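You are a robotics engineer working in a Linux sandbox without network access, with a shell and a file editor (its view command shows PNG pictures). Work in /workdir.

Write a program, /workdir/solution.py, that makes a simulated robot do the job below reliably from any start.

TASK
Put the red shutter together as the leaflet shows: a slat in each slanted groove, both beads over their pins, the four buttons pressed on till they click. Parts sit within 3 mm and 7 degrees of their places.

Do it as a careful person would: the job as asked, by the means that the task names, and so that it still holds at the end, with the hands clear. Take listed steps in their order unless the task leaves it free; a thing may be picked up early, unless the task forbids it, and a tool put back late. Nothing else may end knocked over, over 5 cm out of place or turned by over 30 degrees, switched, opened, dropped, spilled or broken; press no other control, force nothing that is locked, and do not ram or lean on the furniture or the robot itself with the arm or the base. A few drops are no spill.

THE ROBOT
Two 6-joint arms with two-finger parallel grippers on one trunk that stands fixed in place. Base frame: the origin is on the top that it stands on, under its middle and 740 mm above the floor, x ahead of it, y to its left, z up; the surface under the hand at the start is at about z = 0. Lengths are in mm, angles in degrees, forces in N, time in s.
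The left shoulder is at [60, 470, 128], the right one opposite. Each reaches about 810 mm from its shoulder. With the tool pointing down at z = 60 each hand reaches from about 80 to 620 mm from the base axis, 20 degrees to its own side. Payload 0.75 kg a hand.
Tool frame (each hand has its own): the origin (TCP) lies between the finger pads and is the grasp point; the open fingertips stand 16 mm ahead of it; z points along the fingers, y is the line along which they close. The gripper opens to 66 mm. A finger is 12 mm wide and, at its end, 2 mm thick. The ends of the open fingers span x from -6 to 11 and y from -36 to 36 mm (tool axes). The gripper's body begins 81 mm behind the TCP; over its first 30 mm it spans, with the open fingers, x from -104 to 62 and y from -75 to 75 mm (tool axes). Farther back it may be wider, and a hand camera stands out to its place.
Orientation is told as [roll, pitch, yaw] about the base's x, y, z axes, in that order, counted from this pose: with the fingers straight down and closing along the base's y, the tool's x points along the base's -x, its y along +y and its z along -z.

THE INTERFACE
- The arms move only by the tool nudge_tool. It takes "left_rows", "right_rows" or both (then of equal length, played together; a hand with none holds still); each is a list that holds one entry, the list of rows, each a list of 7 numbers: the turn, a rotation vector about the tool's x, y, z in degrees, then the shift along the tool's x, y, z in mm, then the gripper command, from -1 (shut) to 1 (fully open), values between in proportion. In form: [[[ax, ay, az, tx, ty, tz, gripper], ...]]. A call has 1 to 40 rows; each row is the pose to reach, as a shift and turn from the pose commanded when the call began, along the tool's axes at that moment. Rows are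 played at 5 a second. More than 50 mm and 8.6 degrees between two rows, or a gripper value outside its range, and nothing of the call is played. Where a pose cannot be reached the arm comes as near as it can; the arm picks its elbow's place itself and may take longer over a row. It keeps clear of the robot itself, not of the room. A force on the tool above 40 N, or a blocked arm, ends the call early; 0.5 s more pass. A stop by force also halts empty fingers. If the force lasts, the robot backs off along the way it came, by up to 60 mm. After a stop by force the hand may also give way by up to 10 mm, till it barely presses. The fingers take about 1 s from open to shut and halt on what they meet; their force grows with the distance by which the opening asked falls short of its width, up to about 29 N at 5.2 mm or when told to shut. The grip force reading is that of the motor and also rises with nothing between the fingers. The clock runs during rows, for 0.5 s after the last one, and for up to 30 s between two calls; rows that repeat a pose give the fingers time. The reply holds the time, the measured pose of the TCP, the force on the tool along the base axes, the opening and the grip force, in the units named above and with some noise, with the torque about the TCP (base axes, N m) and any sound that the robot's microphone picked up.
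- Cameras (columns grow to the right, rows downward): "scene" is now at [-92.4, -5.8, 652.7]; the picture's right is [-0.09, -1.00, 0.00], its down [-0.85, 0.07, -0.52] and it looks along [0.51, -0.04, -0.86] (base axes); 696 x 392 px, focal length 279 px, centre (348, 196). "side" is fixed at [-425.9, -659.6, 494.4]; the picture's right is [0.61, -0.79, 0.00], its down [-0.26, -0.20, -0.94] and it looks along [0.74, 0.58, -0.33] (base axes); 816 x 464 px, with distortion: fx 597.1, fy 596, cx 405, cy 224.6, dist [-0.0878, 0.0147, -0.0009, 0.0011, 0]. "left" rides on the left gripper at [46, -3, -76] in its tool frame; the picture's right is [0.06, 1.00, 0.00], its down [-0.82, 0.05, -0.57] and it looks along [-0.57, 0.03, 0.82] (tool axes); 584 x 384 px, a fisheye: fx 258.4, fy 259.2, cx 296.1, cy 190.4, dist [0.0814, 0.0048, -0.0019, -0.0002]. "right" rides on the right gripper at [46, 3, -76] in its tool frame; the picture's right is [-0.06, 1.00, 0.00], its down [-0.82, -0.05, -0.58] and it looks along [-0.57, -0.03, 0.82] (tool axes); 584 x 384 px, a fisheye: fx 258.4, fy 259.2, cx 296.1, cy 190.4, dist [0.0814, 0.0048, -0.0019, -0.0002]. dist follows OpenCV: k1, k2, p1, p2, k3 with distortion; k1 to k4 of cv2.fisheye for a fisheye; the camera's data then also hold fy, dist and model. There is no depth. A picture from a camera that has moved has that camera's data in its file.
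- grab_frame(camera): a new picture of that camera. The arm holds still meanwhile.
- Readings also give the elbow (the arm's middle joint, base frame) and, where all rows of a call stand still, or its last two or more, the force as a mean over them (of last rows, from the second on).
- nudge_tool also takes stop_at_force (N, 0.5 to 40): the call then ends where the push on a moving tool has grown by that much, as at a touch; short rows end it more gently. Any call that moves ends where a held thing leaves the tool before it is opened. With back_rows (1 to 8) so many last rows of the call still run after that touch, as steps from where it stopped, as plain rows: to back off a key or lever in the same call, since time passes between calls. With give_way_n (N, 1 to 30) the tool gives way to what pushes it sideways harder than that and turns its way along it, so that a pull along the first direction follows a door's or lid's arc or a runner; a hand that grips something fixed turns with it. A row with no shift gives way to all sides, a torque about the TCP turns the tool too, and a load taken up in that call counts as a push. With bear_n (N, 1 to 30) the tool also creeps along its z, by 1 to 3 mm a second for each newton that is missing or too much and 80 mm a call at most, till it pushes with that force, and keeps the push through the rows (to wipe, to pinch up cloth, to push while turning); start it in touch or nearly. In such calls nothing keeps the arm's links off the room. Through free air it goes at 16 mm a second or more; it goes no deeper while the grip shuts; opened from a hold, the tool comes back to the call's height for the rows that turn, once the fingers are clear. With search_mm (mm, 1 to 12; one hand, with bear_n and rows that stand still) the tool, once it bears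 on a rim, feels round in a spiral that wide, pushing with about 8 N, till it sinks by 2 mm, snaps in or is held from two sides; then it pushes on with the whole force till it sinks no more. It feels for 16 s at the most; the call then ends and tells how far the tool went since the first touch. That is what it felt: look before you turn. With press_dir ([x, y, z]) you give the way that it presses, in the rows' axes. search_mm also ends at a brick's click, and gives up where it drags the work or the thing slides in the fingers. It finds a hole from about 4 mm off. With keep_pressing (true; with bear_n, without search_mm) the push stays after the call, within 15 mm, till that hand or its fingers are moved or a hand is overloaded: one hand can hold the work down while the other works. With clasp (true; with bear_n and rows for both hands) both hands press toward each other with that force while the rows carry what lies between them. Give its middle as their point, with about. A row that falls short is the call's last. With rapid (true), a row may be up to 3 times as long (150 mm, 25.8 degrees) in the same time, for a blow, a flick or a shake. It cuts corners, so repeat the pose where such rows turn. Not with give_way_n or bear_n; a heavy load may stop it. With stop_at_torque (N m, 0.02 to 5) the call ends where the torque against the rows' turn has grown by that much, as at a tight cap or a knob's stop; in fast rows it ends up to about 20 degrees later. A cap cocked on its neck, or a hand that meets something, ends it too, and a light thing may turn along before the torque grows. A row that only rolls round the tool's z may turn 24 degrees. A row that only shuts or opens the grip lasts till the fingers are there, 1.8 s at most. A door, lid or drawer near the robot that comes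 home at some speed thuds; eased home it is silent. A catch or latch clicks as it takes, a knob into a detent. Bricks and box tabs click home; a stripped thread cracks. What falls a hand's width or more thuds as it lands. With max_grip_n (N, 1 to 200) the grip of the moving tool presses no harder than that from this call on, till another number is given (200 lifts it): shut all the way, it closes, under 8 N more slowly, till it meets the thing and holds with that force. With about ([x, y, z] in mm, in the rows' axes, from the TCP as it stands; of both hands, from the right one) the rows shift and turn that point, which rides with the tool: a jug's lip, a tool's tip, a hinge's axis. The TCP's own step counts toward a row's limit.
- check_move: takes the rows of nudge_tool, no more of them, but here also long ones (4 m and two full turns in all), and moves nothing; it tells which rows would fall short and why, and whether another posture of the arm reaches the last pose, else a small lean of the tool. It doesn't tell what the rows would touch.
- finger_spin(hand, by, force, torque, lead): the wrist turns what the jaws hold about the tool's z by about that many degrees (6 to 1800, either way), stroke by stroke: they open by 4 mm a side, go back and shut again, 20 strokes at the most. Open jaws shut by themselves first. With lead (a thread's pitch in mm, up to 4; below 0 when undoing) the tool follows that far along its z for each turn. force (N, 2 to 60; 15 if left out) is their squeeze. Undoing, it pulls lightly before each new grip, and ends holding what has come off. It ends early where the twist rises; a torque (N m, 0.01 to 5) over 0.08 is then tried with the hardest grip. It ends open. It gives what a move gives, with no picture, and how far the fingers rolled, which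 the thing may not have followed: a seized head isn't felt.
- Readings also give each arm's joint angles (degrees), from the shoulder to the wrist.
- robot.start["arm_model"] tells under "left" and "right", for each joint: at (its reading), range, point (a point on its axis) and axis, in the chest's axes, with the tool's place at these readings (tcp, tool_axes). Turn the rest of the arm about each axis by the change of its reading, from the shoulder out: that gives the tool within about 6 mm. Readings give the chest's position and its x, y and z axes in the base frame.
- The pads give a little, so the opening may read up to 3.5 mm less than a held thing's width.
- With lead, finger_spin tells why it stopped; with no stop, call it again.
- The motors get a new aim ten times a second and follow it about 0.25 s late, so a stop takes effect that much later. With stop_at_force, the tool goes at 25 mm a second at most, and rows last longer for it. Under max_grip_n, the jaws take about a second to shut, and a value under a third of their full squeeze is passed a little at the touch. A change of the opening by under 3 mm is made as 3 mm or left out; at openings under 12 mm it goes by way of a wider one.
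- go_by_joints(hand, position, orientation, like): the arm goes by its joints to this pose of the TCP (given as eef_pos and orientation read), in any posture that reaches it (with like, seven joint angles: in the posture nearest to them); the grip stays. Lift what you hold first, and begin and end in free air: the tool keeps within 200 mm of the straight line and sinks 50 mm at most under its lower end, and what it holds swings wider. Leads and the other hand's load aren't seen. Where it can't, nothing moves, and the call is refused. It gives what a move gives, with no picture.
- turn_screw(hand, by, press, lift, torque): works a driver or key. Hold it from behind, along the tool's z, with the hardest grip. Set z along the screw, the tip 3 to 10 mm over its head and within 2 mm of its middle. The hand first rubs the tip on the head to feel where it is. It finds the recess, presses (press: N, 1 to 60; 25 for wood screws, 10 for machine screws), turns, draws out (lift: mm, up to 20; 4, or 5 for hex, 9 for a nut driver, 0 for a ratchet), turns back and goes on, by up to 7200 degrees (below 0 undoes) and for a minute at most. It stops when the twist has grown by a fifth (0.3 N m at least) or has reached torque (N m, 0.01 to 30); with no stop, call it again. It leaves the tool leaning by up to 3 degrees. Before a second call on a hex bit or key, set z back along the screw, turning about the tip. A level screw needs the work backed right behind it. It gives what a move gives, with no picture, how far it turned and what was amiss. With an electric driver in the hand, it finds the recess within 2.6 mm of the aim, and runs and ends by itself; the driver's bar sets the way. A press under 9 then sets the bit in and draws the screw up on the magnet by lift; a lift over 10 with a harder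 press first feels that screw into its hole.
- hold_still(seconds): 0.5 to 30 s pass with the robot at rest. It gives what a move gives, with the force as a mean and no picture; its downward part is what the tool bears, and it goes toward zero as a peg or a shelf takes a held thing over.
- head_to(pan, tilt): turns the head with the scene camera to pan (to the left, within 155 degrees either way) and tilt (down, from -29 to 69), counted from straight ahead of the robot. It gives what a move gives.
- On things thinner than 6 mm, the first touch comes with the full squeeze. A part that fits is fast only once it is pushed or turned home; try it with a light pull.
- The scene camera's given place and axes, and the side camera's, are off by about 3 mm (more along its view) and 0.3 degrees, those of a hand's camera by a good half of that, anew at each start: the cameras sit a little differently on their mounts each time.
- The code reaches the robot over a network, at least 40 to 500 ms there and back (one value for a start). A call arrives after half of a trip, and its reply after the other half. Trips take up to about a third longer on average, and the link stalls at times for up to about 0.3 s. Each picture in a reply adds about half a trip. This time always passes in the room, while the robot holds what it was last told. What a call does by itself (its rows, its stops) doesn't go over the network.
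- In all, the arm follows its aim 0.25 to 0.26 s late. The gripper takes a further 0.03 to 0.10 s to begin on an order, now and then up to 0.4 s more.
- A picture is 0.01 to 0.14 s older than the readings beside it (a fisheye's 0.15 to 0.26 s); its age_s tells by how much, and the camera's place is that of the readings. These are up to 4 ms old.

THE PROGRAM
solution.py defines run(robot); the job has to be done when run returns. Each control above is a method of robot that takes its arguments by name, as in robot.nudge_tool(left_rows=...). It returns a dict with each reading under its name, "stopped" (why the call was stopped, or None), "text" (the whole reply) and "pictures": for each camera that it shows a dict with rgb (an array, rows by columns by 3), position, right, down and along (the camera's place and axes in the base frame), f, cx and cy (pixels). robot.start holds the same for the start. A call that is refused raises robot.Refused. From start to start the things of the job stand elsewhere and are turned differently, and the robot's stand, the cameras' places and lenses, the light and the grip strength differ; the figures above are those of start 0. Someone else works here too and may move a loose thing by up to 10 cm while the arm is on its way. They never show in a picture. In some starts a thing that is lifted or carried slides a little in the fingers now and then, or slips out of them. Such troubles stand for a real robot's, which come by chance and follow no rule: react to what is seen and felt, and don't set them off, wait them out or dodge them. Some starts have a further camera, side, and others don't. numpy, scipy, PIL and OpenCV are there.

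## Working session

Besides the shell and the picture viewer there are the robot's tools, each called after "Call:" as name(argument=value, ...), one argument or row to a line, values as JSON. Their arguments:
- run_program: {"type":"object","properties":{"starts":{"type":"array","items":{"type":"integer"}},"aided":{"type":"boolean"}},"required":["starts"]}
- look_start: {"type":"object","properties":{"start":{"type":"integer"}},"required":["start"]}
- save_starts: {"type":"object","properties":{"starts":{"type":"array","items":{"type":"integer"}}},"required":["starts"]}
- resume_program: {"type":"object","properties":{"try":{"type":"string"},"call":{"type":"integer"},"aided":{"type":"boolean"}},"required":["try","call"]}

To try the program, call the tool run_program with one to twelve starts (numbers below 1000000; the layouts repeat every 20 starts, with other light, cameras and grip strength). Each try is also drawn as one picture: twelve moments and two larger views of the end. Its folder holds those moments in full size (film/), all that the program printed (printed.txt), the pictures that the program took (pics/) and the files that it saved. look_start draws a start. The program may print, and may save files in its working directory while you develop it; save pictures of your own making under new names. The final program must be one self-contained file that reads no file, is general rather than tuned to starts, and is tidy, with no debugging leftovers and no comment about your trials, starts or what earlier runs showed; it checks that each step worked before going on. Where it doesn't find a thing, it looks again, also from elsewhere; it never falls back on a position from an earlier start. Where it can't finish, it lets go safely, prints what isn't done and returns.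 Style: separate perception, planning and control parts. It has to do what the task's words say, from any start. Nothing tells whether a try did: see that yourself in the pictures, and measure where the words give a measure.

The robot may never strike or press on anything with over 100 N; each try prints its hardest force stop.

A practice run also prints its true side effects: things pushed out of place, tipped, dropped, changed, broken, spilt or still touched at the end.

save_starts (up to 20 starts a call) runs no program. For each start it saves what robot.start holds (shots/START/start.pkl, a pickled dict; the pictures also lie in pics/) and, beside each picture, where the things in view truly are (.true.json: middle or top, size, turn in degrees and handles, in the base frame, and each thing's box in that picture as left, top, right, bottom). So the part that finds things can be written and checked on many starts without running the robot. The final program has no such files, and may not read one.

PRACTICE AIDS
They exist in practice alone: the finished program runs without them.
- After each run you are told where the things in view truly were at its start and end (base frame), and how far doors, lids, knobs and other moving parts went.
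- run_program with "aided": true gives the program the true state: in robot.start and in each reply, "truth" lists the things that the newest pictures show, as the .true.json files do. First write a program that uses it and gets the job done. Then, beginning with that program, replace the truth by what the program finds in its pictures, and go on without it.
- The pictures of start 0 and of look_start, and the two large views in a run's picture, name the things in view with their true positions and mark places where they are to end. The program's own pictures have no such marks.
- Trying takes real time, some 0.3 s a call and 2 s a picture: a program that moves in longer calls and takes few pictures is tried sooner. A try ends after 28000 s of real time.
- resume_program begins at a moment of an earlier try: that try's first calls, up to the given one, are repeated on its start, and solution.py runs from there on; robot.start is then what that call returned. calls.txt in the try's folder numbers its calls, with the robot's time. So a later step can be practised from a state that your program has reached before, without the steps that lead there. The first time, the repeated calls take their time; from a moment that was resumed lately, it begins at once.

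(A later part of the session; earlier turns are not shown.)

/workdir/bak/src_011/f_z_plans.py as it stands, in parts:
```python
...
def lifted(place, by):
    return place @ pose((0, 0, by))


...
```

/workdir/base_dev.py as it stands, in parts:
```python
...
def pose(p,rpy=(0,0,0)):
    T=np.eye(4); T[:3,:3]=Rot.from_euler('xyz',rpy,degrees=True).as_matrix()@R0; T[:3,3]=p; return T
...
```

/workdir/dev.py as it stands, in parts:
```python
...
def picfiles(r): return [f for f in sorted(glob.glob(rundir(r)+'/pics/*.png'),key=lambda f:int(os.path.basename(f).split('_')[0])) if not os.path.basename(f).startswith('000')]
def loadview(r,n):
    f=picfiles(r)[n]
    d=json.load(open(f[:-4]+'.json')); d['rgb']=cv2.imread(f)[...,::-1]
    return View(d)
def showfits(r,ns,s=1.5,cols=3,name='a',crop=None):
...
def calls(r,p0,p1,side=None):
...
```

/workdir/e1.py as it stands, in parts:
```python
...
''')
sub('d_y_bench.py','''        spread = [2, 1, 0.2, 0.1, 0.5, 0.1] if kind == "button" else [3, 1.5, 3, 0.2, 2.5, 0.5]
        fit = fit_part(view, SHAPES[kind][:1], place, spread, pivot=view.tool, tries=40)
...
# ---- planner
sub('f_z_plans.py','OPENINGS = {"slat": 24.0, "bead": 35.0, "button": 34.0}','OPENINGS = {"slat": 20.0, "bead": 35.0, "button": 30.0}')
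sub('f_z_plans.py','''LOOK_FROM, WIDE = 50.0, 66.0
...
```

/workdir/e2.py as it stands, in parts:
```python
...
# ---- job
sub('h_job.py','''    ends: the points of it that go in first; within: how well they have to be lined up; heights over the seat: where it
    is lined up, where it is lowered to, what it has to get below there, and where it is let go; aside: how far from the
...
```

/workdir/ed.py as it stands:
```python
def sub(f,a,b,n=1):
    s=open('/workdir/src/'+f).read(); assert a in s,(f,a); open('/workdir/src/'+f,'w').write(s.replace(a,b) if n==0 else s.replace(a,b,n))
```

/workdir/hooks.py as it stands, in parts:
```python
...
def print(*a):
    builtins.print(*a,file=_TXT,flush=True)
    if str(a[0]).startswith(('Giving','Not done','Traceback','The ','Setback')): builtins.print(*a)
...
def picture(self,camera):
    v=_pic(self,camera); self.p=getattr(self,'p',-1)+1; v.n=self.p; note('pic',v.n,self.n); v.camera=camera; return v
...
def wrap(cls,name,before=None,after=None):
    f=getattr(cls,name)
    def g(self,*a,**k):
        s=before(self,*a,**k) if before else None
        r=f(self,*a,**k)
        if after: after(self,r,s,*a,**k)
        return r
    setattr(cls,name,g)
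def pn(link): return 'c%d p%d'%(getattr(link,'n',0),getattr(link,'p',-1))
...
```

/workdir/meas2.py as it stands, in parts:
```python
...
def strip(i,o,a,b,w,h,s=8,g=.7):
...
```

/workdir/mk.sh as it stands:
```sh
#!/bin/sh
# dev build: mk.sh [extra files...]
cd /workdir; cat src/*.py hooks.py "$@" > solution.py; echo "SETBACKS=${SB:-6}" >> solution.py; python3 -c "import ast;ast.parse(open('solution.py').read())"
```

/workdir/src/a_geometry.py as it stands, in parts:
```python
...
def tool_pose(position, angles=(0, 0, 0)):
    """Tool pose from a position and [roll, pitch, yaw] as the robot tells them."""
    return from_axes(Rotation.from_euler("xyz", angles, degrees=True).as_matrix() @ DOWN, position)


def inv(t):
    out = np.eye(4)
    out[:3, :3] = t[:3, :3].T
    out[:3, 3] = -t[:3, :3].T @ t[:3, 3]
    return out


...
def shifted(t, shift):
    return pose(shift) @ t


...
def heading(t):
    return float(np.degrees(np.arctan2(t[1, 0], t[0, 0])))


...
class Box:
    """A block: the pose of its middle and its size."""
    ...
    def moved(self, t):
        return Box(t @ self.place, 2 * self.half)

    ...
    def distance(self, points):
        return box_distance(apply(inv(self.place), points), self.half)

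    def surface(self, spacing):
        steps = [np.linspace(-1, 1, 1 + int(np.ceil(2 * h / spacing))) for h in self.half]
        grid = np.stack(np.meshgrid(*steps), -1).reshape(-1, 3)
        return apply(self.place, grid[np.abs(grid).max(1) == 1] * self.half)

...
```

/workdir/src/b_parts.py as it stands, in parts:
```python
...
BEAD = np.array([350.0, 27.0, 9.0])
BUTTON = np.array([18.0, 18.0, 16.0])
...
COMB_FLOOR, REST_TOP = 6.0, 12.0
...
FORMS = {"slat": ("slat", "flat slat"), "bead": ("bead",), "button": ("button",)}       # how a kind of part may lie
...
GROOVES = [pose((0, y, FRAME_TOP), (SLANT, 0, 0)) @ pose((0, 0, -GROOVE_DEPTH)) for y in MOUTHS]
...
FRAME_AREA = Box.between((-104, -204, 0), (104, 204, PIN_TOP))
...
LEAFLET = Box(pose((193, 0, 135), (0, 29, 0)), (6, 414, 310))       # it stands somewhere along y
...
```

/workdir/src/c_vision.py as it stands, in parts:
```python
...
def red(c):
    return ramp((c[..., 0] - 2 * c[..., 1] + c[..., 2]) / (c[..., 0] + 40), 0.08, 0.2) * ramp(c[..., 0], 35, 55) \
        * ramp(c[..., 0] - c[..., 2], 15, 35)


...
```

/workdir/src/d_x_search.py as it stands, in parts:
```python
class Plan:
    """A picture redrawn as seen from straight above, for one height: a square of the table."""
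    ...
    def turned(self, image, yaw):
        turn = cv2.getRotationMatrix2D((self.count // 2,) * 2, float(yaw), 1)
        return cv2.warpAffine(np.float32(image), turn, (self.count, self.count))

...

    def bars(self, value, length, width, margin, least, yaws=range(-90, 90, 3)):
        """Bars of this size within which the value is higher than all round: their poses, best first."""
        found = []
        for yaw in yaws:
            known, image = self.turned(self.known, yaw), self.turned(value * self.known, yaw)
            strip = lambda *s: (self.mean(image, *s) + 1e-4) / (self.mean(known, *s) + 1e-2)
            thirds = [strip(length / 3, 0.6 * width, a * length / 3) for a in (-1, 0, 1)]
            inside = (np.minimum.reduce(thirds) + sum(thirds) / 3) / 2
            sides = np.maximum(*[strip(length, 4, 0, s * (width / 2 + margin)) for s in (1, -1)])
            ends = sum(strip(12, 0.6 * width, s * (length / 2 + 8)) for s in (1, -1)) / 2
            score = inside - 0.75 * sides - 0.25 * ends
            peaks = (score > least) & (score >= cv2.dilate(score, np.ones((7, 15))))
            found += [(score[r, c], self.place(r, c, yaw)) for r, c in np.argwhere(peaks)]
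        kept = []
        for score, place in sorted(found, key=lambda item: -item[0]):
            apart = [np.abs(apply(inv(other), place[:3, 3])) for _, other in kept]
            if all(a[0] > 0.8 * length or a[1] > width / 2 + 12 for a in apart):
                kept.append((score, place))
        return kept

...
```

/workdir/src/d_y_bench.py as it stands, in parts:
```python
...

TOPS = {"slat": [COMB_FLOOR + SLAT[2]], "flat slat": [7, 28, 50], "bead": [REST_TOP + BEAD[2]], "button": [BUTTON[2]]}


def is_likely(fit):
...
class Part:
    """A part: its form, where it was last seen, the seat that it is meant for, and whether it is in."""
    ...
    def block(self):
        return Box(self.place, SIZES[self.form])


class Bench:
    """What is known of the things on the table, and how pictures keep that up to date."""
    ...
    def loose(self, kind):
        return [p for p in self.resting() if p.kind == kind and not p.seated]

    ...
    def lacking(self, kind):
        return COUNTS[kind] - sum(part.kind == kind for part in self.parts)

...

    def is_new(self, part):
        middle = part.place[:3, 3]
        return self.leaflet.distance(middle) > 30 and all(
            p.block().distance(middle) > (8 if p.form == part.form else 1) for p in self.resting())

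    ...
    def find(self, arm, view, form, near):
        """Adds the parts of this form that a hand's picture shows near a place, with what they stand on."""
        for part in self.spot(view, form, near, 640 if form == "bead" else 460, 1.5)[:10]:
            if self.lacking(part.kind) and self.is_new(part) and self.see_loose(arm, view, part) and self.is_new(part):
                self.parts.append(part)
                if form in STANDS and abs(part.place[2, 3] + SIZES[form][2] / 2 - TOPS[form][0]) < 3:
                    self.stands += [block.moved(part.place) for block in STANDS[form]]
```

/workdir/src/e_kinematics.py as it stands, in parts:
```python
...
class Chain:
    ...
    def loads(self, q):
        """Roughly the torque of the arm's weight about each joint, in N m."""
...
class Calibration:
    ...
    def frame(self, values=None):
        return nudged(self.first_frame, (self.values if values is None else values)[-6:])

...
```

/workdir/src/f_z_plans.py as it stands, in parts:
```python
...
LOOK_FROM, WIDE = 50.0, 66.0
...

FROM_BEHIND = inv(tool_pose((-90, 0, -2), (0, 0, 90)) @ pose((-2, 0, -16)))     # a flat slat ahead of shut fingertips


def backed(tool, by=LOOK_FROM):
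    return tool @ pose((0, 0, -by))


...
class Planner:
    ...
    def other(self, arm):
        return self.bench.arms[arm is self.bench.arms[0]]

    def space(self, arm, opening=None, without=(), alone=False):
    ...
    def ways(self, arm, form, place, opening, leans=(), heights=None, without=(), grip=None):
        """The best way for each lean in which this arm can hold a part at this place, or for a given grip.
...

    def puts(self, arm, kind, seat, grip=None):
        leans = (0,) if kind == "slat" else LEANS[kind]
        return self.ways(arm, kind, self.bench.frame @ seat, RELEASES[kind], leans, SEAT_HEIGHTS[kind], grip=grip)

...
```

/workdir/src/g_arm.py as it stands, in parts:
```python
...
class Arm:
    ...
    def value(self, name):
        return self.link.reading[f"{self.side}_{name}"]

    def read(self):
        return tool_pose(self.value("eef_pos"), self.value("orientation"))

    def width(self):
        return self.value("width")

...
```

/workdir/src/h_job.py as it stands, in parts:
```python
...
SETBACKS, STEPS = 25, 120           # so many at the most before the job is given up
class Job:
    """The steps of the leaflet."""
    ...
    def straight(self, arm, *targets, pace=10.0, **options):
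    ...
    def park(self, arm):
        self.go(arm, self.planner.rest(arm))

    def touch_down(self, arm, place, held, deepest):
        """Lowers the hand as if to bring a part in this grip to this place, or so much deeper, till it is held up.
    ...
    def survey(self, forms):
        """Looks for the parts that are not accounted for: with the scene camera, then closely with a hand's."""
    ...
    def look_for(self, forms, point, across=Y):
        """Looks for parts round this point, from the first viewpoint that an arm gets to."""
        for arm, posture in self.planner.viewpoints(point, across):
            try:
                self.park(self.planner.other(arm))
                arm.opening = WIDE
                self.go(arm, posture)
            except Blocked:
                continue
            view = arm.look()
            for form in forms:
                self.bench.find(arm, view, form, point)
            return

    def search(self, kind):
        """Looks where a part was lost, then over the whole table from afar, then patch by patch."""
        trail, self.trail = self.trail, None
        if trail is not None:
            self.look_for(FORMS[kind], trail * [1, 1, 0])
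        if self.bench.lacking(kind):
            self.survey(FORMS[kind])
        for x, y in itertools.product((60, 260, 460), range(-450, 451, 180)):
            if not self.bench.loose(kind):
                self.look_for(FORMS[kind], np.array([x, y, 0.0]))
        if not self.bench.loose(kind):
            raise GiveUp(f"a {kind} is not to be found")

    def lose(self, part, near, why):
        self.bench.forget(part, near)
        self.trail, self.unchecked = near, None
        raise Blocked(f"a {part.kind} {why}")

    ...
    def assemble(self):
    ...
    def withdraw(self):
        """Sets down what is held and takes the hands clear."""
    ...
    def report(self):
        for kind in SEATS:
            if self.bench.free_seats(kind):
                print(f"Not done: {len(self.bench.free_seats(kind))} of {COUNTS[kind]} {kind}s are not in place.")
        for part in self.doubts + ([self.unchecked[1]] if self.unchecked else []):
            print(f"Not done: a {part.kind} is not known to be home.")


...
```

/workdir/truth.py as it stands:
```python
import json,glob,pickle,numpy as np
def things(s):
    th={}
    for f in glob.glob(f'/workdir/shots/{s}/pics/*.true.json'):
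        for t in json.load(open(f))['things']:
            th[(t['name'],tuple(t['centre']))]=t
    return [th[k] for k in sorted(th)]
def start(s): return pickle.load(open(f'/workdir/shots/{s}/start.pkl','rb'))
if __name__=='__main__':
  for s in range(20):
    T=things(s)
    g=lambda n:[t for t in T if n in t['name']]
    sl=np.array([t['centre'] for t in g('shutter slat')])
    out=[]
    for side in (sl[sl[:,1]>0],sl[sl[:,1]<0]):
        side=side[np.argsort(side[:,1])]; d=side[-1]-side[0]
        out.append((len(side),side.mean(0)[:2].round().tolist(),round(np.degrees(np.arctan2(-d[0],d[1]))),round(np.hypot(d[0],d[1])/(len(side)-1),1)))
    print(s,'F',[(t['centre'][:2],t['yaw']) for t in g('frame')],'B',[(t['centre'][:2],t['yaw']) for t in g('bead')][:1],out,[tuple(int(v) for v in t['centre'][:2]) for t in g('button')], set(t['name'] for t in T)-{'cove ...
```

```bash
cd /workdir && cat hooks.py; python3 - <<'E'
from dev import *
r='059_start164'
fs=picfiles(r); print(len(fs)); print([(i,os.path.basename(f)) for i,f in enumerate(fs)][-26:])
c=[l.split()[0] for l in open('runs/'+r+'/calls.txt') if 'grab_frame' in l]; print(len(c),list(enumerate(c))[-26:])
E
```

```text
# ---- dev hooks
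import pickle,time,traceback
np.set_printoptions(precision=2,suppress=True,linewidth=200)
LOG=[]
import builtins
_TXT=open('log.txt','w')
def print(*a):
    builtins.print(*a,file=_TXT,flush=True)
    if str(a[0]).startswith(('Giving','Not done','Traceback','The ','Setback')): builtins.print(*a)
def note(*a): LOG.append(a)
_call=Link.call
def call(self,name,**k):
    self.n=getattr(self,'n',0)+1
    r=_call(self,name,**k)
    extra=[l for l in r['text'].split('\n') if not l.startswith(('clock','left_','right_','chest','head pan','stops so far','stopped')) and 'joints allow' not in l] if name!='grab_frame' else []
    if extra or r.get('stopped'): print('  [%d]'%self.n,name,(r.get('stopped') or '')[:150],' | '.join(extra)[:200])
    note('call',self.n,name,k,{a:b for a,b in r.items() if a not in('pictures','text')}); return r
Link.call=call
_pic=Link.picture
def picture(self,camera):
    v=_pic(self,camera); self.p=getattr(self,'p',-1)+1; v.n=self.p; note('pic',v.n,self.n); v.camera=camera; return v
Link.picture=picture
_fit=fit_shape
def fit_shape(view,shape,seen,spread,reaches=(8,5,3,2),pivot=None,blockers=()):
    f=_fit(view,shape,seen,spread,reaches,pivot,blockers)
    name=[k for k,v in globals().items() if v is shape and k.endswith('SHAPE')]
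    rec=('fit',getattr(view,'n',-1),getattr(view,'camera','scene'),name[0] if name else '?',seen,spread,reaches,pivot,[(b.place,2*b.half) for b in blockers],f.seen,f.count,f.share,view.place.copy(),getattr(view,'joints',None),f.covariance)
    f.rec=rec
    return f
_fit_in=fit_in
LAST={}
def fit_in(view,shape,place,*a,**k):
    f=_fit_in(view,shape,place,*a,**k); LOG.append(f.rec+(place,)); LAST.setdefault('fits',[]).append('%d/%.2f'%(f.count,f.share)+('/%.2f'%f.fair)*bool(f.fair!=f.share)); return f
def fits(): return ' '.join(LAST.pop('fits',[])[:6])
_learn=Friction.learn
def learn(self,loads,way,lead):
    note('land',id(self),loads,way,lead,self.lead(loads,way)); _learn(self,loads,way,lead)
Friction.learn=learn
def six(t): return np.r_[t[:3,3],turn_of(t)].round(1)
def wrap(cls,name,before=None,after=None):
    f=getattr(cls,name)
    def g(self,*a,**k):
        s=before(self,*a,**k) if before else None
        r=f(self,*a,**k)
        if after: after(self,r,s,*a,**k)
        return r
    setattr(cls,name,g)
def pn(link): return 'c%d p%d'%(getattr(link,'n',0),getattr(link,'p',-1))
wrap(Job,'take',lambda J,part,seat,way: print(pn(J.link),'TAKE',part.form,part.place[:3,3].round(),'->',seat[:3,3].round(),way.arm.side,way.lean,'t=%.0f'%J.link.reading['clock']))
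wrap(Job,'look_for',lambda J,*a: fits(),lambda J,r,s,forms,point,*a: print(pn(J.link),'look',*forms,point.round(),'lacking',J.bench.lacking(forms[0].split()[-1])))
wrap(Job,'pass_slat',lambda J,g: print(pn(J.link),' PASS'))
wrap(Job,'set_down',lambda J,*a: print(pn(J.link),' SET DOWN'))
def _a(J,r,s,arm,place,fitting):
    LAST['place']=place=lifted(place,-fitting.above); print('   above',six(inv(place)@arm.place()@arm.held),arm.side)
wrap(Job,'line_up',None,_a)
def _a(J,r,s,arm,seat):
    place=LAST.pop('place'); note('lower',arm.part.kind,arm.side,r)
    print('   last',six(inv(place)@arm.place()@arm.held),'F',arm.value('wrist_force')) if r else print('   MISS')
wrap(Job,'insert',lambda *a: LAST.pop('place',0),_a)
def _a(J,r,s,arm,place): print('   stand d',gap(s[0],arm.held)[2].round(1),'calls',J.link.n-s[1],'F',arm.value('wrist_force'))
wrap(Job,'stand',lambda J,arm,*a: (arm.held,J.link.n),_a)
def _b(B,arm,view,*a): fits(); return arm.held
def _a(B,r,s,arm,view,*a):
    d=gap(s,arm.held).round(1)
    if 'place' in LAST: print('   p%d stage'%view.n,six(inv(LAST['place'])@arm.place()@arm.held),'F',arm.value('wrist_force'),'d',d,fits(),'' if r else 'NOFIT')
    else: print('   p%d held d'%view.n,d,fits(),'' if r else 'NOFIT')
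wrap(Bench,'see_held',_b,_a)
wrap(Bench,'see_frame',lambda *a: fits(),lambda B,r,s,arm,view: print('   p%d NOFRAME'%view.n,fits()) if r is B.frame and B.free_seats('bead') else None)
wrap(Bench,'see_seated',lambda *a: fits(),lambda B,r,s,arm,view,part: print('   p%d seated'%view.n,None if r is None else round(max(apply(r,X*e*SIZES[part.kind]/2)[2] for e in(1,-1)),1),fits(),'' if r is None or norm(r[:3,3])<4 else six(r)))
_off=Bench.see_offered
def see_offered(view,place,giver):
    fits(); r=_off(view,place,giver); print('   p%d offered'%view.n,'NOFIT' if r is None else six(inv(place)@r),fits()); return r
Bench.see_offered=staticmethod(see_offered)
def _b(A,*a): return six(inv(LAST['place'])@A.place()@A.held)[:3] if A.part and 'place' in LAST else None
def _a(A,r,s,point,force): print('   push',round(norm(force),1),A.value('eef_pos'),A.value('wrist_force')) if s is None else print('   coax',s,'->',_b(A),A.value('wrist_force'))
wrap(Arm,'push',_b,_a)
def dump(): pickle.dump(LOG,open('log.pkl','wb'))
_run=run
def run(robot):
    t=time.time(); c=time.process_time()
    try: (go if 'go' in globals() else _run)(robot)
    except Exception: print(traceback.format_exc()[-1200:])
    finally: dump(); print('END real %.0f cpu %.0f'%(time.time()-t,time.process_time()-c))

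# ---- snapshots
SNAPS=[]; SIGHT=[]
wrap(Calibration,'learn_grip',lambda C,arm,seen: SIGHT.append((arm.side,seen)))
wrap(Calibration,'learn_frame',lambda C,arm,joints,fit: SIGHT.append((arm.side,joints,fit.seen,fit.covariance)))
def seat_index(p): return next((i for i,s in enumerate(SEATS[p.kind]) if s is p.seat),None)
def snapshot(J,*a):
    B=J.bench; ix=lambda p: None if p is None else B.parts.index(p)
    SNAPS.append(copy.deepcopy(dict(n=J.link.n,p=J.link.p,frame=B.frame,leaflet=(B.leaflet.place,2*B.leaflet.half),first=B.calibration.first_frame,values=B.calibration.values,sight=list(SIGHT),
      parts=[(p.form,p.place,seat_index(p),p.seated) for p in B.parts],stands=[(0,b.place,2*b.half) for b in B.stands],
      arms=[(a.aim,a.aim_known,a.opening,ix(a.part),a.held,a.friction.factors,a.friction.doubt) for a in J.arms],
      tries=J.tries,misses=J.misses,unchecked=J.unchecked and (J.arms.index(J.unchecked[0]),ix(J.unchecked[1]),J.unchecked[2]),trail=J.trail,clicked=J.link.clicked,
      reading={k:v for k,v in J.link.reading.items() if k not in('pictures','text','truth')})))
wrap(Job,'push_out',lambda J,part,arm,a,b: print(pn(J.link),'SHOVE',a[:3,3].round(),arm.side,b[:3,3].round()))
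wrap(Job,'advance',snapshot)
def restore(robot,start,S):
    now=robot.start
    class R:
        Refused=robot.Refused
        def __getattr__(s,k): return getattr(robot,k)
    r=R(); r.start=start; J=Job(r); B=J.bench
    J.link.reading.update(S['reading']); J.link.n=0; J.link.p=-1; J.link.clicked=S['clicked']
    B.frame=S['frame']; B.leaflet=Box(*S['leaflet']); C=B.calibration=Calibration(J.arms,S['first']); C.values=S['values']
    real=C.learn; C.learn=lambda arm,m: C.sightings.append([arm,m,None])
    for s in S['sight']:
        arm=J.arms[s[0]=='right']
        C.learn_grip(arm,s[1]) if len(s)==2 else C.learn_frame(arm,s[1],Fit(s[2],s[3]))
    del C.learn
    for a in J.arms: a.chain=C.chain(a,C.values)
    for kind,place,seat,seated in S['parts']:
        p=Part(kind,place); p.seat=None if seat is None else SEATS[p.kind][seat]; p.seated=seated; B.parts.append(p)
    B.stands=[b for k,p,s in S['stands'] for b in ([c.moved(lifted(p,14)) for c in STANDS['slat']] if abs(s[0]-124)<.1 else [Box(p,s)])]
    for a,(aim,known,op,part,held,f,d) in zip(J.arms,S['arms']):
        a.aim,a.aim_known,a.opening,a.part,a.held=aim,known,op,None if part is None else B.parts[part],held; a.friction.factors,a.friction.doubt=f,d
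    u=S['unchecked']; J.unchecked=u and (J.arms[u[0]],B.parts[u[1]],u[2]); J.trail=S['trail']; J.tries=S.get('tries',0); J.misses=S.get('misses',0)
    return J
def slim(start):
    s=dict(start); s['pictures']={k:{**v,'rgb':np.zeros((8,8,3),np.uint8)} for k,v in start['pictures'].items()}; s.pop('truth',0); return s
_init=Job.__init__
def __init__(J,robot): _init(J,robot); LAST['start']=slim(robot.start)
Job.__init__=__init__
def dump(): pickle.dump(LOG,open('log.pkl','wb')); pickle.dump((LAST.get('start'),SNAPS),open('snaps.pkl','wb'))
def carry_on(J):
    J.prepare=lambda: None
    try: J.assemble()
    except (Blocked,GiveUp) as t: print(f"Giving up: {t}.")
    J.withdraw(); J.report()
103
[(77, '350_right.png'), (78, '355_right.png'), (79, '362_right.png'), (80, '364_right.png'), (81, '368_right.png'), (82, '371_right.png'), (83, '379_right.png'), (84, '381_scene.png'), (85, '384_right.png'), (86, '386_right.png'), (87, '388_right.png'), (88, '392_left.png'), (89, '394_left.png'), (90, '396_left.png'), (91, '400_right.png'), (92, '402_right.png'), (93, '404_right.png'), (94, '408_left.png'), (95, '410_left.png'), (96, '412_left.png'), (97, '415_right.png'), (98, '417_right.png'), (99, '419_right.png'), (100, '422_left.png'), (101, '424_left.png'), (102, '427_left.png')]
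103 [(77, '306'), (78, '311'), (79, '318'), (80, '320'), (81, '324'), (82, '326'), (83, '334'), (84, '336'), (85, '339'), (86, '341'), (87, '343'), (88, '346'), (89, '348'), (90, '350'), (91, '354'), (92, '356'), (93, '358'), (94, '361'), (95, '363'), (96, '365'), (97, '368'), (98, '370'), (99, '372'), (100, '375'), (101, '377'), (102, '379')]
```

```bash
cd /workdir && python3 - <<'E'
from dev import *
r='059_start164'
showfits.__globals__['loadlog']=lambda r: []
showfits(r,[82,83,85,86],1.3,2,'b164')
E
```

```text
(no output)
```

View /workdir/v/b164.png

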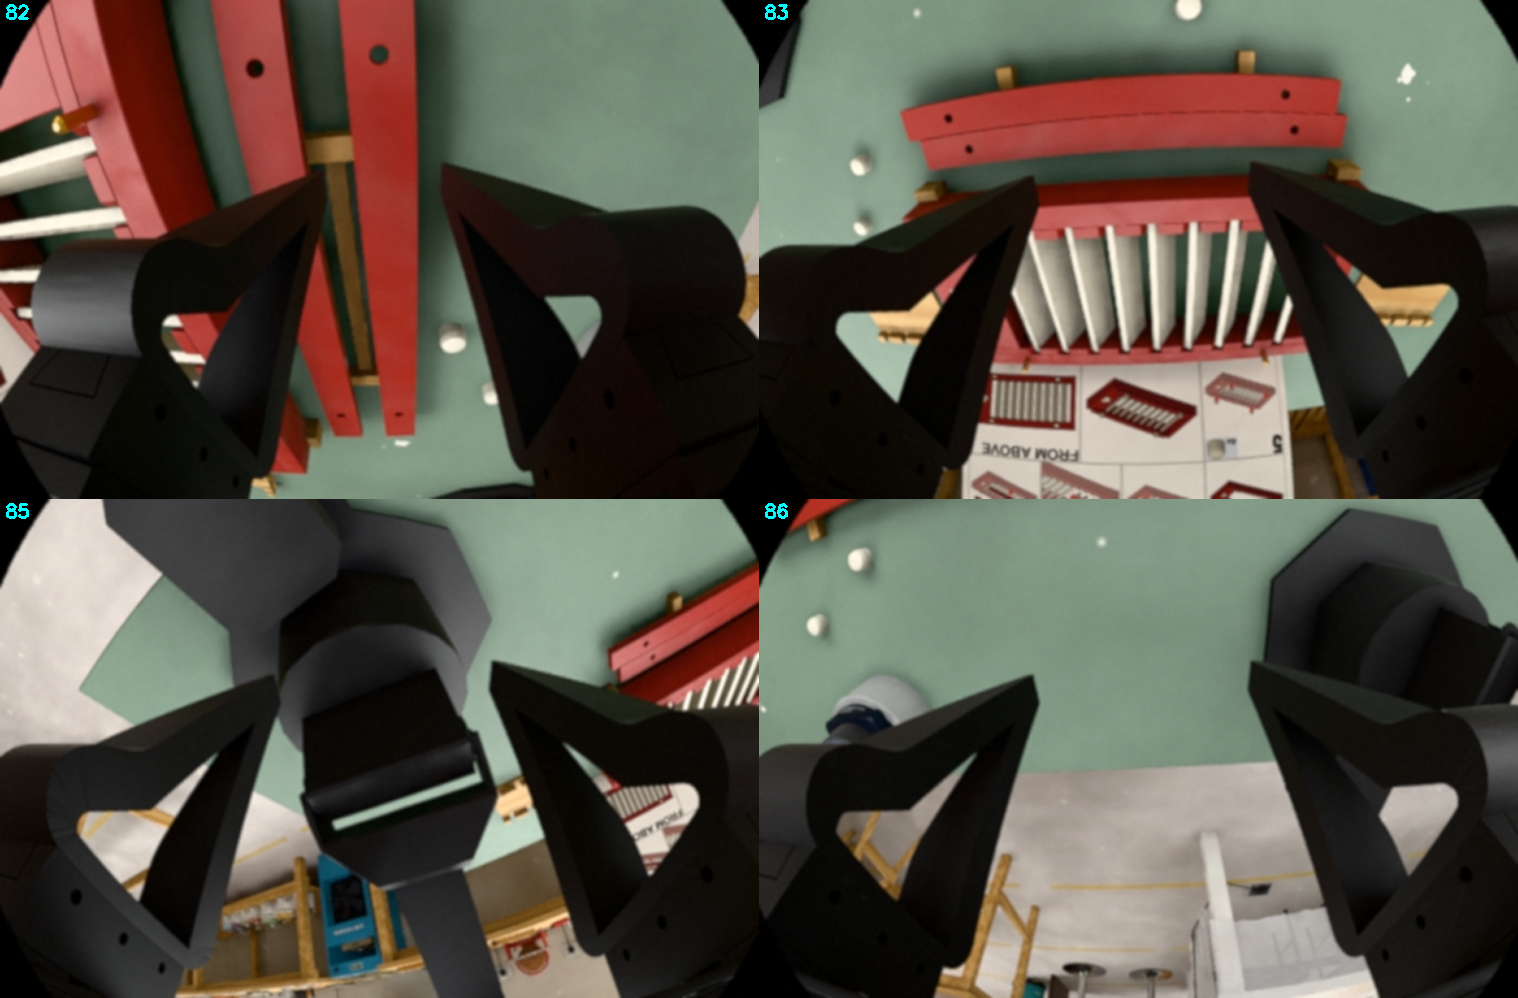

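```bash
cd /workdir && grep -l -E "a bead (is not in the fingers|is not where|was not gripped)" runs/*/printed.txt | wc -l; ls -d runs/0[3-5]* | wc -l; grep -h -E "Setback" runs/0[45]*/printed.txt | sort | uniq -c | sort -rn; for f in $(grep -l -E "a bead (is not in the fingers|is not where|was not gripped)" runs/0[3-5]*/log.txt); do echo "== $f"; grep -E -B3 -A4 "a bead (is not in the fingers|is not where|was not gripped)" $f | cut -c1-130 | grep -E "TAKE|Setback|look|Giving|\[[0-9]+\]" ; done 2>/dev/null | head -150
```

```text
15
156
     48 Setback: a slat missed its seat.
     33 Setback: a button is not where it was.
     26 Setback: a slat is not in the fingers.
     21 Setback: no clear way for the arm.
     20 Setback: a bead missed its seat.
     10 Setback: a bead is not in the fingers.
      7 Setback: a slat was not gripped.
      6 Setback: a slat had lodged askew.
      5 Setback: a slat is out of reach.
      5 Setback: a slat had to be pushed home.
      5 Setback: a button was not gripped.
      5 Setback: a button missed its seat.
      4 Setback: a slat is not seen to sit well in the fingers.
      4 Setback: a slat had to be drawn into the open.
      2 Setback: an arm was stopped on its way.
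      2 Setback: a slat is not seen by the hand that is to take it.
      2 Setback: a slat had to be pushed into the open.
      2 Setback: a button is not in the fingers.
      2 Setback: a bead is not where it was.
      1 Setback: a slat is not where it was.
      1 Setback: a slat is not in its seat.
      1 Setback: a pose is out of reach.
      1 Setback: a button did not click.
== runs/030_start40/log.txt
c286 p77 TAKE bead [190.  45.  17.] -> [86.  0. 56.] left 0 t=604
  [291] nudge_tool stopped in row 7 (left hand): the held thing left the tool; the commanded pose is now the measured one 
Setback: a bead is not in the fingers.
c294 p79 look bead [189.  44.   0.] lacking 0
c294 p79 TAKE bead [188.  48.  17.] -> [86.  0. 56.] left 0 t=622
  [299] nudge_tool stopped in row 6 (left hand): the held thing left the tool; the commanded pose is now the measured one 
Setback: a bead is not in the fingers.
c302 p81 look bead [188.  48.   0.] lacking 0
c302 p81 TAKE bead [240.  45.  17.] -> [86.  0. 56.] left 0 t=641
== runs/045_start83/log.txt
c290 p77 TAKE bead [184. -95.  16.] -> [86.  0. 56.] right 0 t=651
  [297] nudge_tool stopped in row 7 (right hand): the held thing left the tool; the commanded pose is now the measured one 
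Setback: a bead is not in the fingers.
c300 p79 look bead [272. -68.   0.] lacking 0
c300 p79 TAKE bead [ 170. -119.   16.] -> [86.  0. 56.] right 0 t=682
== runs/048_start100/log.txt
c315 p84 TAKE bead [191.  45.  17.] -> [86.  0. 56.] left 0 t=725
  [321] nudge_tool stopped in row 9 (left hand): the held thing left the tool; the commanded pose is now the measured one 
Setback: a bead is not in the fingers.
c324 p86 look bead [192.  45.   0.] lacking 0
c324 p86 TAKE bead [190.  54.  17.] -> [86.  0. 56.] left 0 t=748
  [331] nudge_tool stopped in row 1 (left hand): the held thing left the tool; the commanded pose is now the measured one 
Setback: a bead is not in the fingers.
c334 p88 look bead [191.  54.   0.] lacking 0
c334 p88 TAKE bead [190.  60.  17.] -> [86.  0. 56.] left 0 t=776
== runs/048_start103/log.txt
c289 p76 TAKE bead [183. -95.  16.] -> [86.  0. 56.] right 0 t=654
  [295] nudge_tool stopped in row 6 (right hand): the held thing left the tool; the commanded pose is now the measured one 
Setback: a bead is not in the fingers.
c298 p78 look bead [183. -95.   0.] lacking 0
c298 p78 TAKE bead [183. -96.  17.] -> [86.  0. 56.] right 0 t=676
== runs/048_start107/log.txt
c293 p76 TAKE bead [153.   6.  16.] -> [86.  0. 56.] right 0 t=744
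  [300] nudge_tool stopped in row 7 (right hand): the held thing left the tool; the commanded pose is now the measured one 
Setback: a bead is not in the fingers.
c304 p78 look bead [152.   4.   0.] lacking 0
c304 p78 TAKE bead [153.   4.  16.] -> [86.  0. 56.] right 0 t=774
== runs/051_start112/log.txt
c343 p84 TAKE bead [100. -40.   4.] -> [86.  0. 56.] right 0 t=898
  [349] nudge_tool stopped in row 9 (right hand): the held thing left the tool; the commanded pose is now the measured one 
Setback: a bead is not in the fingers.
c352 p86 look bead [102. -40.   0.] lacking 0
c352 p86 TAKE bead [105. -48.  17.] -> [86.  0. 56.] right 0 t=922
== runs/055_start127/log.txt
c295 p77 TAKE bead [153.   6.  16.] -> [86.  0. 56.] right 0 t=632
  [303] nudge_tool stopped in row 9 (right hand): the held thing left the tool; the commanded pose is now the measured one 
Setback: a bead is not in the fingers.
c306 p79 look bead [308.  -4.   0.] lacking 1
c308 p80 TAKE bead [202.   2.  17.] -> [-86.   0.  56.] right 0 t=670
Setback: a bead is not where it was.
c313 p82 look bead [202.   2.   0.] lacking 2
c318 p84 look bead [  60. -450.    0.] lacking 2
c320 p85 look bead [  60. -270.    0.] lacking 2
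c322 p86 look bead [ 60. -90.   0.] lacking 2
c335 p91 look bead [ 260. -270.    0.] lacking 2
c337 p92 look bead [260. -90.   0.] lacking 1
c337 p92 TAKE bead [203.   2.  16.] -> [-86.   0.  56.] right 12 t=786
Setback: a bead is not where it was.
c342 p94 look bead [203.   2.   0.] lacking 2
c347 p96 look bead [  60. -450.    0.] lacking 2
c349 p97 look bead [  60. -270.    0.] lacking 2
c351 p98 look bead [ 60. -90.   0.] lacking 2
```

```bash
cd /workdir && grep -A60 "TAKE bead \[153.   6" runs/055_start127/log.txt | cut -c1-150 | head -50; python3 - <<'E'
from dev import *
showfits('055_start127',[78,79,81,82],1.3,2,'b127')
E
```

```text
c295 p77 TAKE bead [153.   6.  16.] -> [86.  0. 56.] right 0 t=632
  [303] nudge_tool stopped in row 9 (right hand): the held thing left the tool; the commanded pose is now the measured one 
Setback: a bead is not in the fingers.
c306 p79 look bead [308.  -4.   0.] lacking 1
c308 p80 TAKE bead [202.   2.  17.] -> [-86.   0.  56.] right 0 t=670
Setback: a bead is not where it was.
c313 p82 look bead [202.   2.   0.] lacking 2
c318 p84 look bead [  60. -450.    0.] lacking 2
c320 p85 look bead [  60. -270.    0.] lacking 2
c322 p86 look bead [ 60. -90.   0.] lacking 2
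c325 p87 look bead [60. 90.  0.] lacking 2
c327 p88 look bead [ 60. 270.   0.] lacking 2
c329 p89 look bead [ 60. 450.   0.] lacking 2
c333 p90 look bead [ 260. -450.    0.] lacking 2
c335 p91 look bead [ 260. -270.    0.] lacking 2
c337 p92 look bead [260. -90.   0.] lacking 1
c337 p92 TAKE bead [203.   2.  16.] -> [-86.   0.  56.] right 12 t=786
Setback: a bead is not where it was.
c342 p94 look bead [203.   2.   0.] lacking 2
c347 p96 look bead [  60. -450.    0.] lacking 2
c349 p97 look bead [  60. -270.    0.] lacking 2
c351 p98 look bead [ 60. -90.   0.] lacking 2
c354 p99 look bead [60. 90.  0.] lacking 2
c356 p100 look bead [ 60. 270.   0.] lacking 2
c358 p101 look bead [ 60. 450.   0.] lacking 2
c362 p102 look bead [ 260. -450.    0.] lacking 2
c364 p103 look bead [ 260. -270.    0.] lacking 2
c366 p104 look bead [260. -90.   0.] lacking 1
c366 p104 TAKE bead [202.   2.  16.] -> [-86.   0.  56.] left 0 t=908
   p106 held d [-0.7  1.6 -0.7  0.   0.3 -1. ] 171/0.74 169/0.72 161/0.67 158/0.64 154/0.64 153/0.60 
   above [-0.3 -1.2 22.8 -0.4  0.2 -0.2] left
   p107 stage [ 0.8 -1.7 16.1 -0.1 -1.4 -0.8] F [0.8, 0.6, 2.8] d [-0.4 -0.8 -2.1 -0.1 -1.3  0.5] 139/0.71 139/0.65 136/0.61 146/0.66 135/0.61 131/0.5
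   MISS
Setback: a bead missed its seat.
   p108 held d [ 0.3 -0.1 -0.1  0.2 -0.1  0.1] 162/0.75 158/0.72 150/0.67 155/0.67 149/0.65 147/0.60 
   above [ 0.4  0.4 25.1 -0.1  0.  -0. ] left
   p109 stage [ 0.2 -0.3 13.7 -0.3 -0.1 -0. ] F [0.6, -0.4, 2.5] d [ 0.1 -0.1 -0.1  0.3  0.1  0. ] 159/0.72 159/0.71 152/0.69 153/0.66 146/0.65 146/0.
   p110 stage [-0.4 -0.3  2.  -0.3  0.   0.1] F [1.0, 0.8, 3.7] d [0. 0. 0. 0. 0. 0.] 143/0.61 NOFIT
   last [-0.4 -0.3  2.  -0.3  0.   0.1] F [1.0, 0.8, 3.7]
   p111 seated 11.6 217/0.93 152/0.77 [ 1.3 -0.1  6.3  1.8 -1.7 -0. ]
c400 p113 look bead [  60. -450.    0.] lacking 1
c402 p114 look bead [  60. -270.    0.] lacking 1
c404 p115 look bead [ 60. -90.   0.] lacking 1
c407 p116 look bead [60. 90.  0.] lacking 1
c409 p117 look bead [ 60. 270.   0.] lacking 1
c411 p118 look bead [ 60. 450.   0.] lacking 1
c415 p119 look bead [ 260. -450.    0.] lacking 1
c417 p120 look bead [ 260. -270.    0.] lacking 1
c419 p121 look bead [260. -90.   0.] lacking 1
c422 p122 look bead [260.  90.   0.] lacking 1
```

View /workdir/v/b127.png

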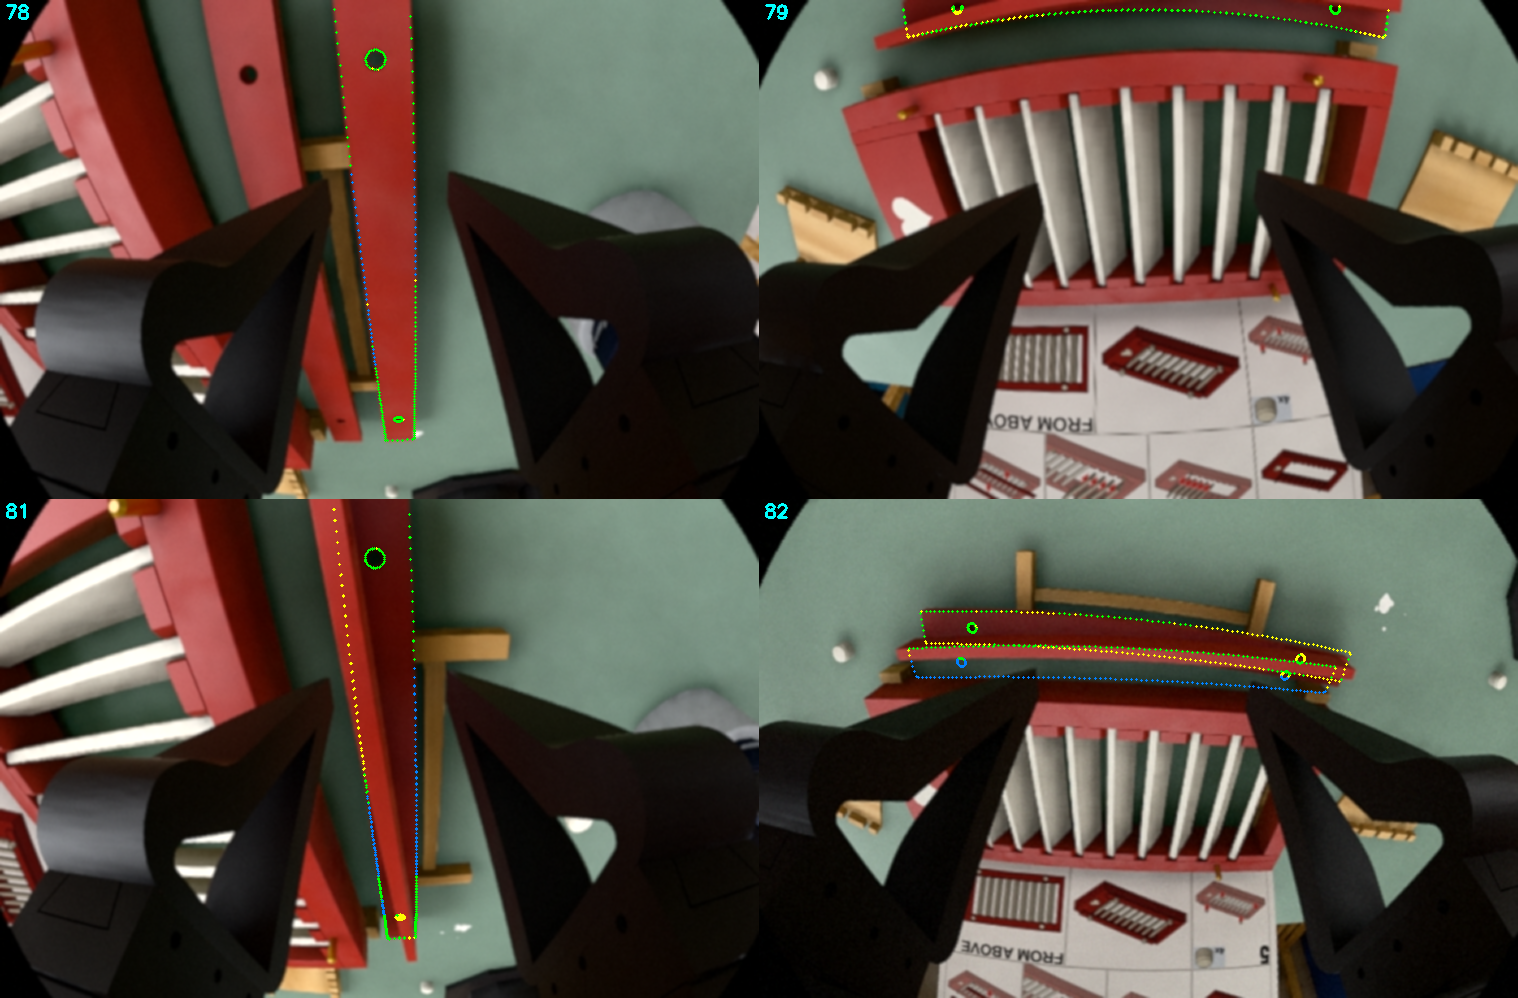

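```bash
cd /workdir && python3 - <<'E'
from ed import sub
sub('d_x_search.py','''    def bars(self, value, length, width, margin, least, yaws=range(-90, 90, 3)):
        """Bars of this size within which the value is higher than all round: their poses, best first."""
        found = []
        for yaw in yaws:''','''    def bars(self, value, length, width, margin, least, flanks=(1, -1)):
        """Bars of this size within which the value is higher than at their ends and these flanks, best first."""
        found = []
        for yaw in range(-90, 90, 3):''')
sub('d_x_search.py','''sides = np.maximum(*[strip(length, 4, 0, s * (width / 2 + margin)) for s in (1, -1)])''','''sides = np.maximum.reduce([strip(length, 4, 0, s * (width / 2 + margin)) for s in flanks])''')
sub('d_y_bench.py','''    def is_new(self, part):''','''    def heaps(self, view, middle, side, step):
        """The long borders of whatever is red on the table but is no known bead: poses whose y points off it."""
        plan = Plan(view, middle, side, HEAP / 2, step, [self.leaflet, FRAME_AREA.moved(self.frame)] + self.feet)
        borders = [place @ turned(Z * 90 * (1 - flank)) for flank in (1, -1)
                   for _, place in plan.bars(red(plan.rgb), BEAD[0], BEAD[2], 3, 0.6, [flank])]
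        return [place for place in borders if all(p.block().distance(place[:3, 3]) > 12 for p in self.loose("bead"))]

    def is_new(self, part):''')
sub('d_y_bench.py','''"button": [BUTTON[2]]}
''','''"button": [BUTTON[2]]}
HEAP = REST_TOP + BEAD[2] + BEAD[1]     # the height of one bead on its edge on the other
''')
E
grep -n "yaws" src/*.py; cat > t90.py <<'E'
from dev import *
import truth,time
class A: pass
for r,ns in (('059_start164',[84,83]),('055_start127',[83,82])):
    k=int(r.split('start')[1]); 
    fr={164:(390,-80),127:(340,-30)}[k]
    B=Bench.__new__(Bench); B.arms=[]; B.parts=[]; B.feet=[]; B.frame=pose((*fr,0)); B.leaflet=Box(B.frame@LEAFLET.place,2*LEAFLET.half+Y*300)
    for n in ns:
        v=loadview(r,n); t=time.time()
        H=B.heaps(v,(250,0),1200,3) if not v.fisheye else B.heaps(v,(200,-50),640,1.5)
        print(r,n,v.fisheye,[(h[:3,3].round(),round(heading(h))) for h in H],round(time.time()-t,1))
E
python3 t90.py
```

```text
059_start164 84 False [(array([259., -84.,  24.]), -90), (array([208., -93.,  24.]), 90)] 1.3
059_start164 83 True [(array([252., -66.,  24.]), -90), (array([206., -53.,  24.]), 87), (array([204., -89.,  24.]), 90), (array([253., -77.,  24.]), -93)] 1.1
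055_start127 83 False [(array([226., -15.,  24.]), -90), (array([190.,   3.,  24.]), 87)] 0.9
055_start127 82 True [(array([181.,  16.,  24.]), 87), (array([206.,  10.,  24.]), -90), (array([179., -26.,  24.]), 90)] 1.0
```

Call:
save_starts(
  starts=[164],
)

```text
shots/164: start.pkl, pics/000_scene.true.json, pics/000_right.true.json, pics/000_left.true.json, pics/000_side.true.json
```

```bash
cd /workdir && python3 - <<'E'
from ed import sub
sub('f_z_plans.py','''# a flat slat ahead of shut fingertips
''','''# a flat slat ahead of shut fingertips
FROM_ABOVE = inv(tool_pose((0, 0, 0), (0, 0, 90)) @ pose((-2, 0, -16)))         # a bead's top under them
STROKE = 20                                                                     # so far it is drawn aside
''')
sub('f_z_plans.py','''    def puts(self, arm''','''    def stroke(self, borders):
        """The best way to draw a bead off a heap by one of its borders: an arm, the pose to bear on, and the shift."""
        options = []
        for border, arm, along in itertools.product(borders, self.bench.arms, (0, 40, -40)):
            start, shift = border @ pose(X * along), STROKE * border[:3, 1]
            room = self.space(arm, alone=True).room(Box(shifted(start, shift + Z * 10), BEAD).surface(12), 20)
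            for way in self.ways(arm, "bead", shifted(start, shift), 0, heights=(0, LOOK_FROM), grip=FROM_ABOVE):
                options.append((way.merit + room - abs(along) / 10, (arm, start @ way.spin, shift)))
        return max(options, key=lambda option: option[0], default=(0, None))[1]

    def puts(self, arm''')
sub('h_job.py','''        """Looks for parts round this point, from the first viewpoint that an arm gets to."""''','''        """Looks for parts round this point, from the first viewpoint that an arm gets to; gives that view."""''')
sub('h_job.py','''                self.bench.find(arm, view, form, point)
            return
''','''                self.bench.find(arm, view, form, point)
            return view
        return None
''')
sub('h_job.py','''            self.survey(FORMS[kind])
        for x, y''','''            self.survey(FORMS[kind])
        if kind == "bead" and self.bench.lacking(kind):
            self.clear_heap()
        for x, y''')
sub('h_job.py','''    def lose(self, part''','''    def clear_heap(self):
        """If beads lie on or against each other, or on edge, draws one aside with the shut fingertips."""
        for arm in self.arms:
            self.park(arm)
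        for rough in self.bench.heaps(self.link.picture("scene"), (250, 0), 1200, 3)[:2]:
            view = self.look_for(["bead"], rough[:3, 3], rough[:3, 0])
            stroke = view and self.planner.stroke(self.bench.heaps(view, rough[:3, 3], 640, 1.5))
            if stroke and self.bench.lacking("bead"):
                self.draw_aside(*stroke)

    def draw_aside(self, arm, start, shift):
        self.park(self.planner.other(arm))
        self.planner.failed.append(shifted(start, shift) @ inv(FROM_ABOVE))
        top = lifted(start, HEAP - start[2, 3])
        arm.opening = 0
        self.go(arm, lifted(top, 25) @ inv(FROM_ABOVE))
        height = self.touch_down(arm, top, FROM_ABOVE, HEAP)
        if height is not None and HEAP + height > BEAD[2] / 2:
            self.straight(arm, shifted(top, shift + Z * (height - 3)) @ inv(FROM_ABOVE), pace=4, free=False,
                          stop_at_force=25)
        self.straight(arm, backed(arm.place()), free=False)
        self.lose(Part("bead", start), start[:3, 3], "had to be drawn aside")

    def lose(self, part''')
E
cat > exp22.py <<'E'
def go(robot):
    now=robot.start
    class R:
        Refused=robot.Refused
        def __getattr__(s,k): return getattr(robot,k)
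    r=R(); r.start=START; J=Job(r); B=J.bench
    J.link.reading.update({k:v for k,v in now.items() if k not in('pictures','arm_model')})
    for a in J.arms: a.aim=a.read(); a.opening=a.width()
    ff=B.find_frame
    def find_frame(view):
        ok=ff(view)
        if ok:
            B.parts=[]
            for s in GROOVES:
                p=Part('slat',B.frame@s); p.seat,p.seated=s,True; B.parts.append(p)
        return ok
    B.find_frame=find_frame
    global STEPS; STEPS=NSTEPS
    try: J.assemble()
    except (Blocked,GiveUp) as t: print(f"Giving up: {t}.")
    J.withdraw(); J.report()
NSTEPS=9
E
cat >> hooks.py <<'E'
wrap(Job,'draw_aside',lambda J,arm,a,b: print(pn(J.link),'DRAW',a[:3,3].round(),arm.side,b.round()))
wrap(Job,'touch_down',None,lambda J,r,s,arm,place,held,d: print('   touch',None if r is None else round(r,1),arm.value('wrist_force')) if d>20 else None)
E
python3 - <<'E'
import pickle,base64,zlib,numpy as np
s=pickle.load(open('/workdir/shots/164/start.pkl','rb')); s['pictures']={k:{**v,'rgb':np.zeros((8,8,3),np.uint8)} for k,v in s['pictures'].items()}; s.pop('truth',0)
open('/workdir/st164.py','w').write("\nimport base64,zlib\nSTART=pickle.loads(zlib.decompress(base64.b64decode(%r)))\n"%base64.b64encode(zlib.compress(pickle.dumps(s))))
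E
SB=14 ./mk.sh st164.py exp22.py; awk 'length>120' src/*.py
```

```text
(no output)
```

Call:
resume_program(
  try="059_start164",
  call=335,
)

```text
start 164: the program ran to its end; ended at 1335 s after 194 calls; force stops 0; side effects: none; picture: runs/061_start164/film.png
truly, at the start (base frame, mm): shutter slat middle [457.0, 327.0, 24.0], turned 0.0 degrees; shutter slat middle [451.0, 294.0, 24.0], turned 0.0 degrees; shutter slat middle [444.0, 261.0, 24.0], turned 0.0 degrees; shutter slat middle [438.0, 227.0, 24.0], turned 0.0 degrees; shutter slat middle [432.0, 194.0, 24.0], turned 0.0 degrees; shutter slat middle [446.0, -349.0, 24.0], turned -90.0 degrees; shutter slat middle [446.0, -383.0, 24.0], turned -90.0 degrees; shutter slat middle [446.0, -417.0, 24.0], turned -90.0 degrees; shutter slat middle [446.0, -451.0, 24.0], turned -90.0 degrees; cover bead middle [199.0, -80.0, 17.0], turned -90.0 degrees; cover bead middle [248.0, -80.0, 17.0], turned -90.0 degrees; wooden button middle [115.0, 49.0, 8.0], turned -111.0 degrees; wooden button middle [159.0, -32.0, 8.0], turned -88.0 degrees; wooden button middle [249.0, -345.0, 8.0], turned 58.0 degrees; wooden button middle [317.0, -382.0, 8.0], turned 171.0 degrees; red shutter frame middle [390.0, -80.0, 40.0], turned -90.0 degrees
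truly, at the end (base frame, mm): shutter slat middle [390.0, -56.0, 32.0], turned -90.0 degrees; shutter slat middle [390.0, 43.0, 32.0], turned -90.0 degrees; shutter slat middle [390.0, -23.0, 32.0], turned -90.0 degrees; shutter slat middle [390.0, 76.0, 32.0], turned -90.0 degrees; shutter slat middle [390.0, 10.0, 32.0], turned -90.0 degrees; shutter slat middle [390.0, -122.0, 32.0], turned 90.0 degrees; shutter slat middle [391.0, -89.0, 32.0], turned 90.0 degrees; shutter slat middle [390.0, -155.0, 32.0], turned 90.0 degrees; shutter slat middle [390.0, -188.0, 32.0], turned 90.0 degrees; cover bead middle [213.0, -89.0, 17.0], turned -90.0 degrees; cover bead middle [270.0, -79.0, 10.0], turned -90.0 degrees; wooden button middle [115.0, 49.0, 8.0], turned -111.0 degrees; wooden button middle [159.0, -32.0, 8.0], turned -88.0 degrees; wooden button middle [249.0, -345.0, 8.0], turned 58.0 degrees; wooden button middle [317.0, -382.0, 8.0], turned 171.0 degrees; slat comb middle [446.0, -401.0, 9.0], turned -90.0 degrees
Setback: a bead had to be drawn aside.
Setback: a bead had to be drawn aside.
Setback: a bead had to be drawn aside.
Setback: a bead had to be drawn aside.
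Setback: a bead had to be drawn aside.
Setback: a bead had to be drawn aside.
Setback: a bead had to be drawn aside.
Setback: a bead had to be drawn aside.
Giving up: too much went wrong.
Not done: 2 of 2 beads are not in place.
Not done: 4 of 4 buttons are not in place.
```

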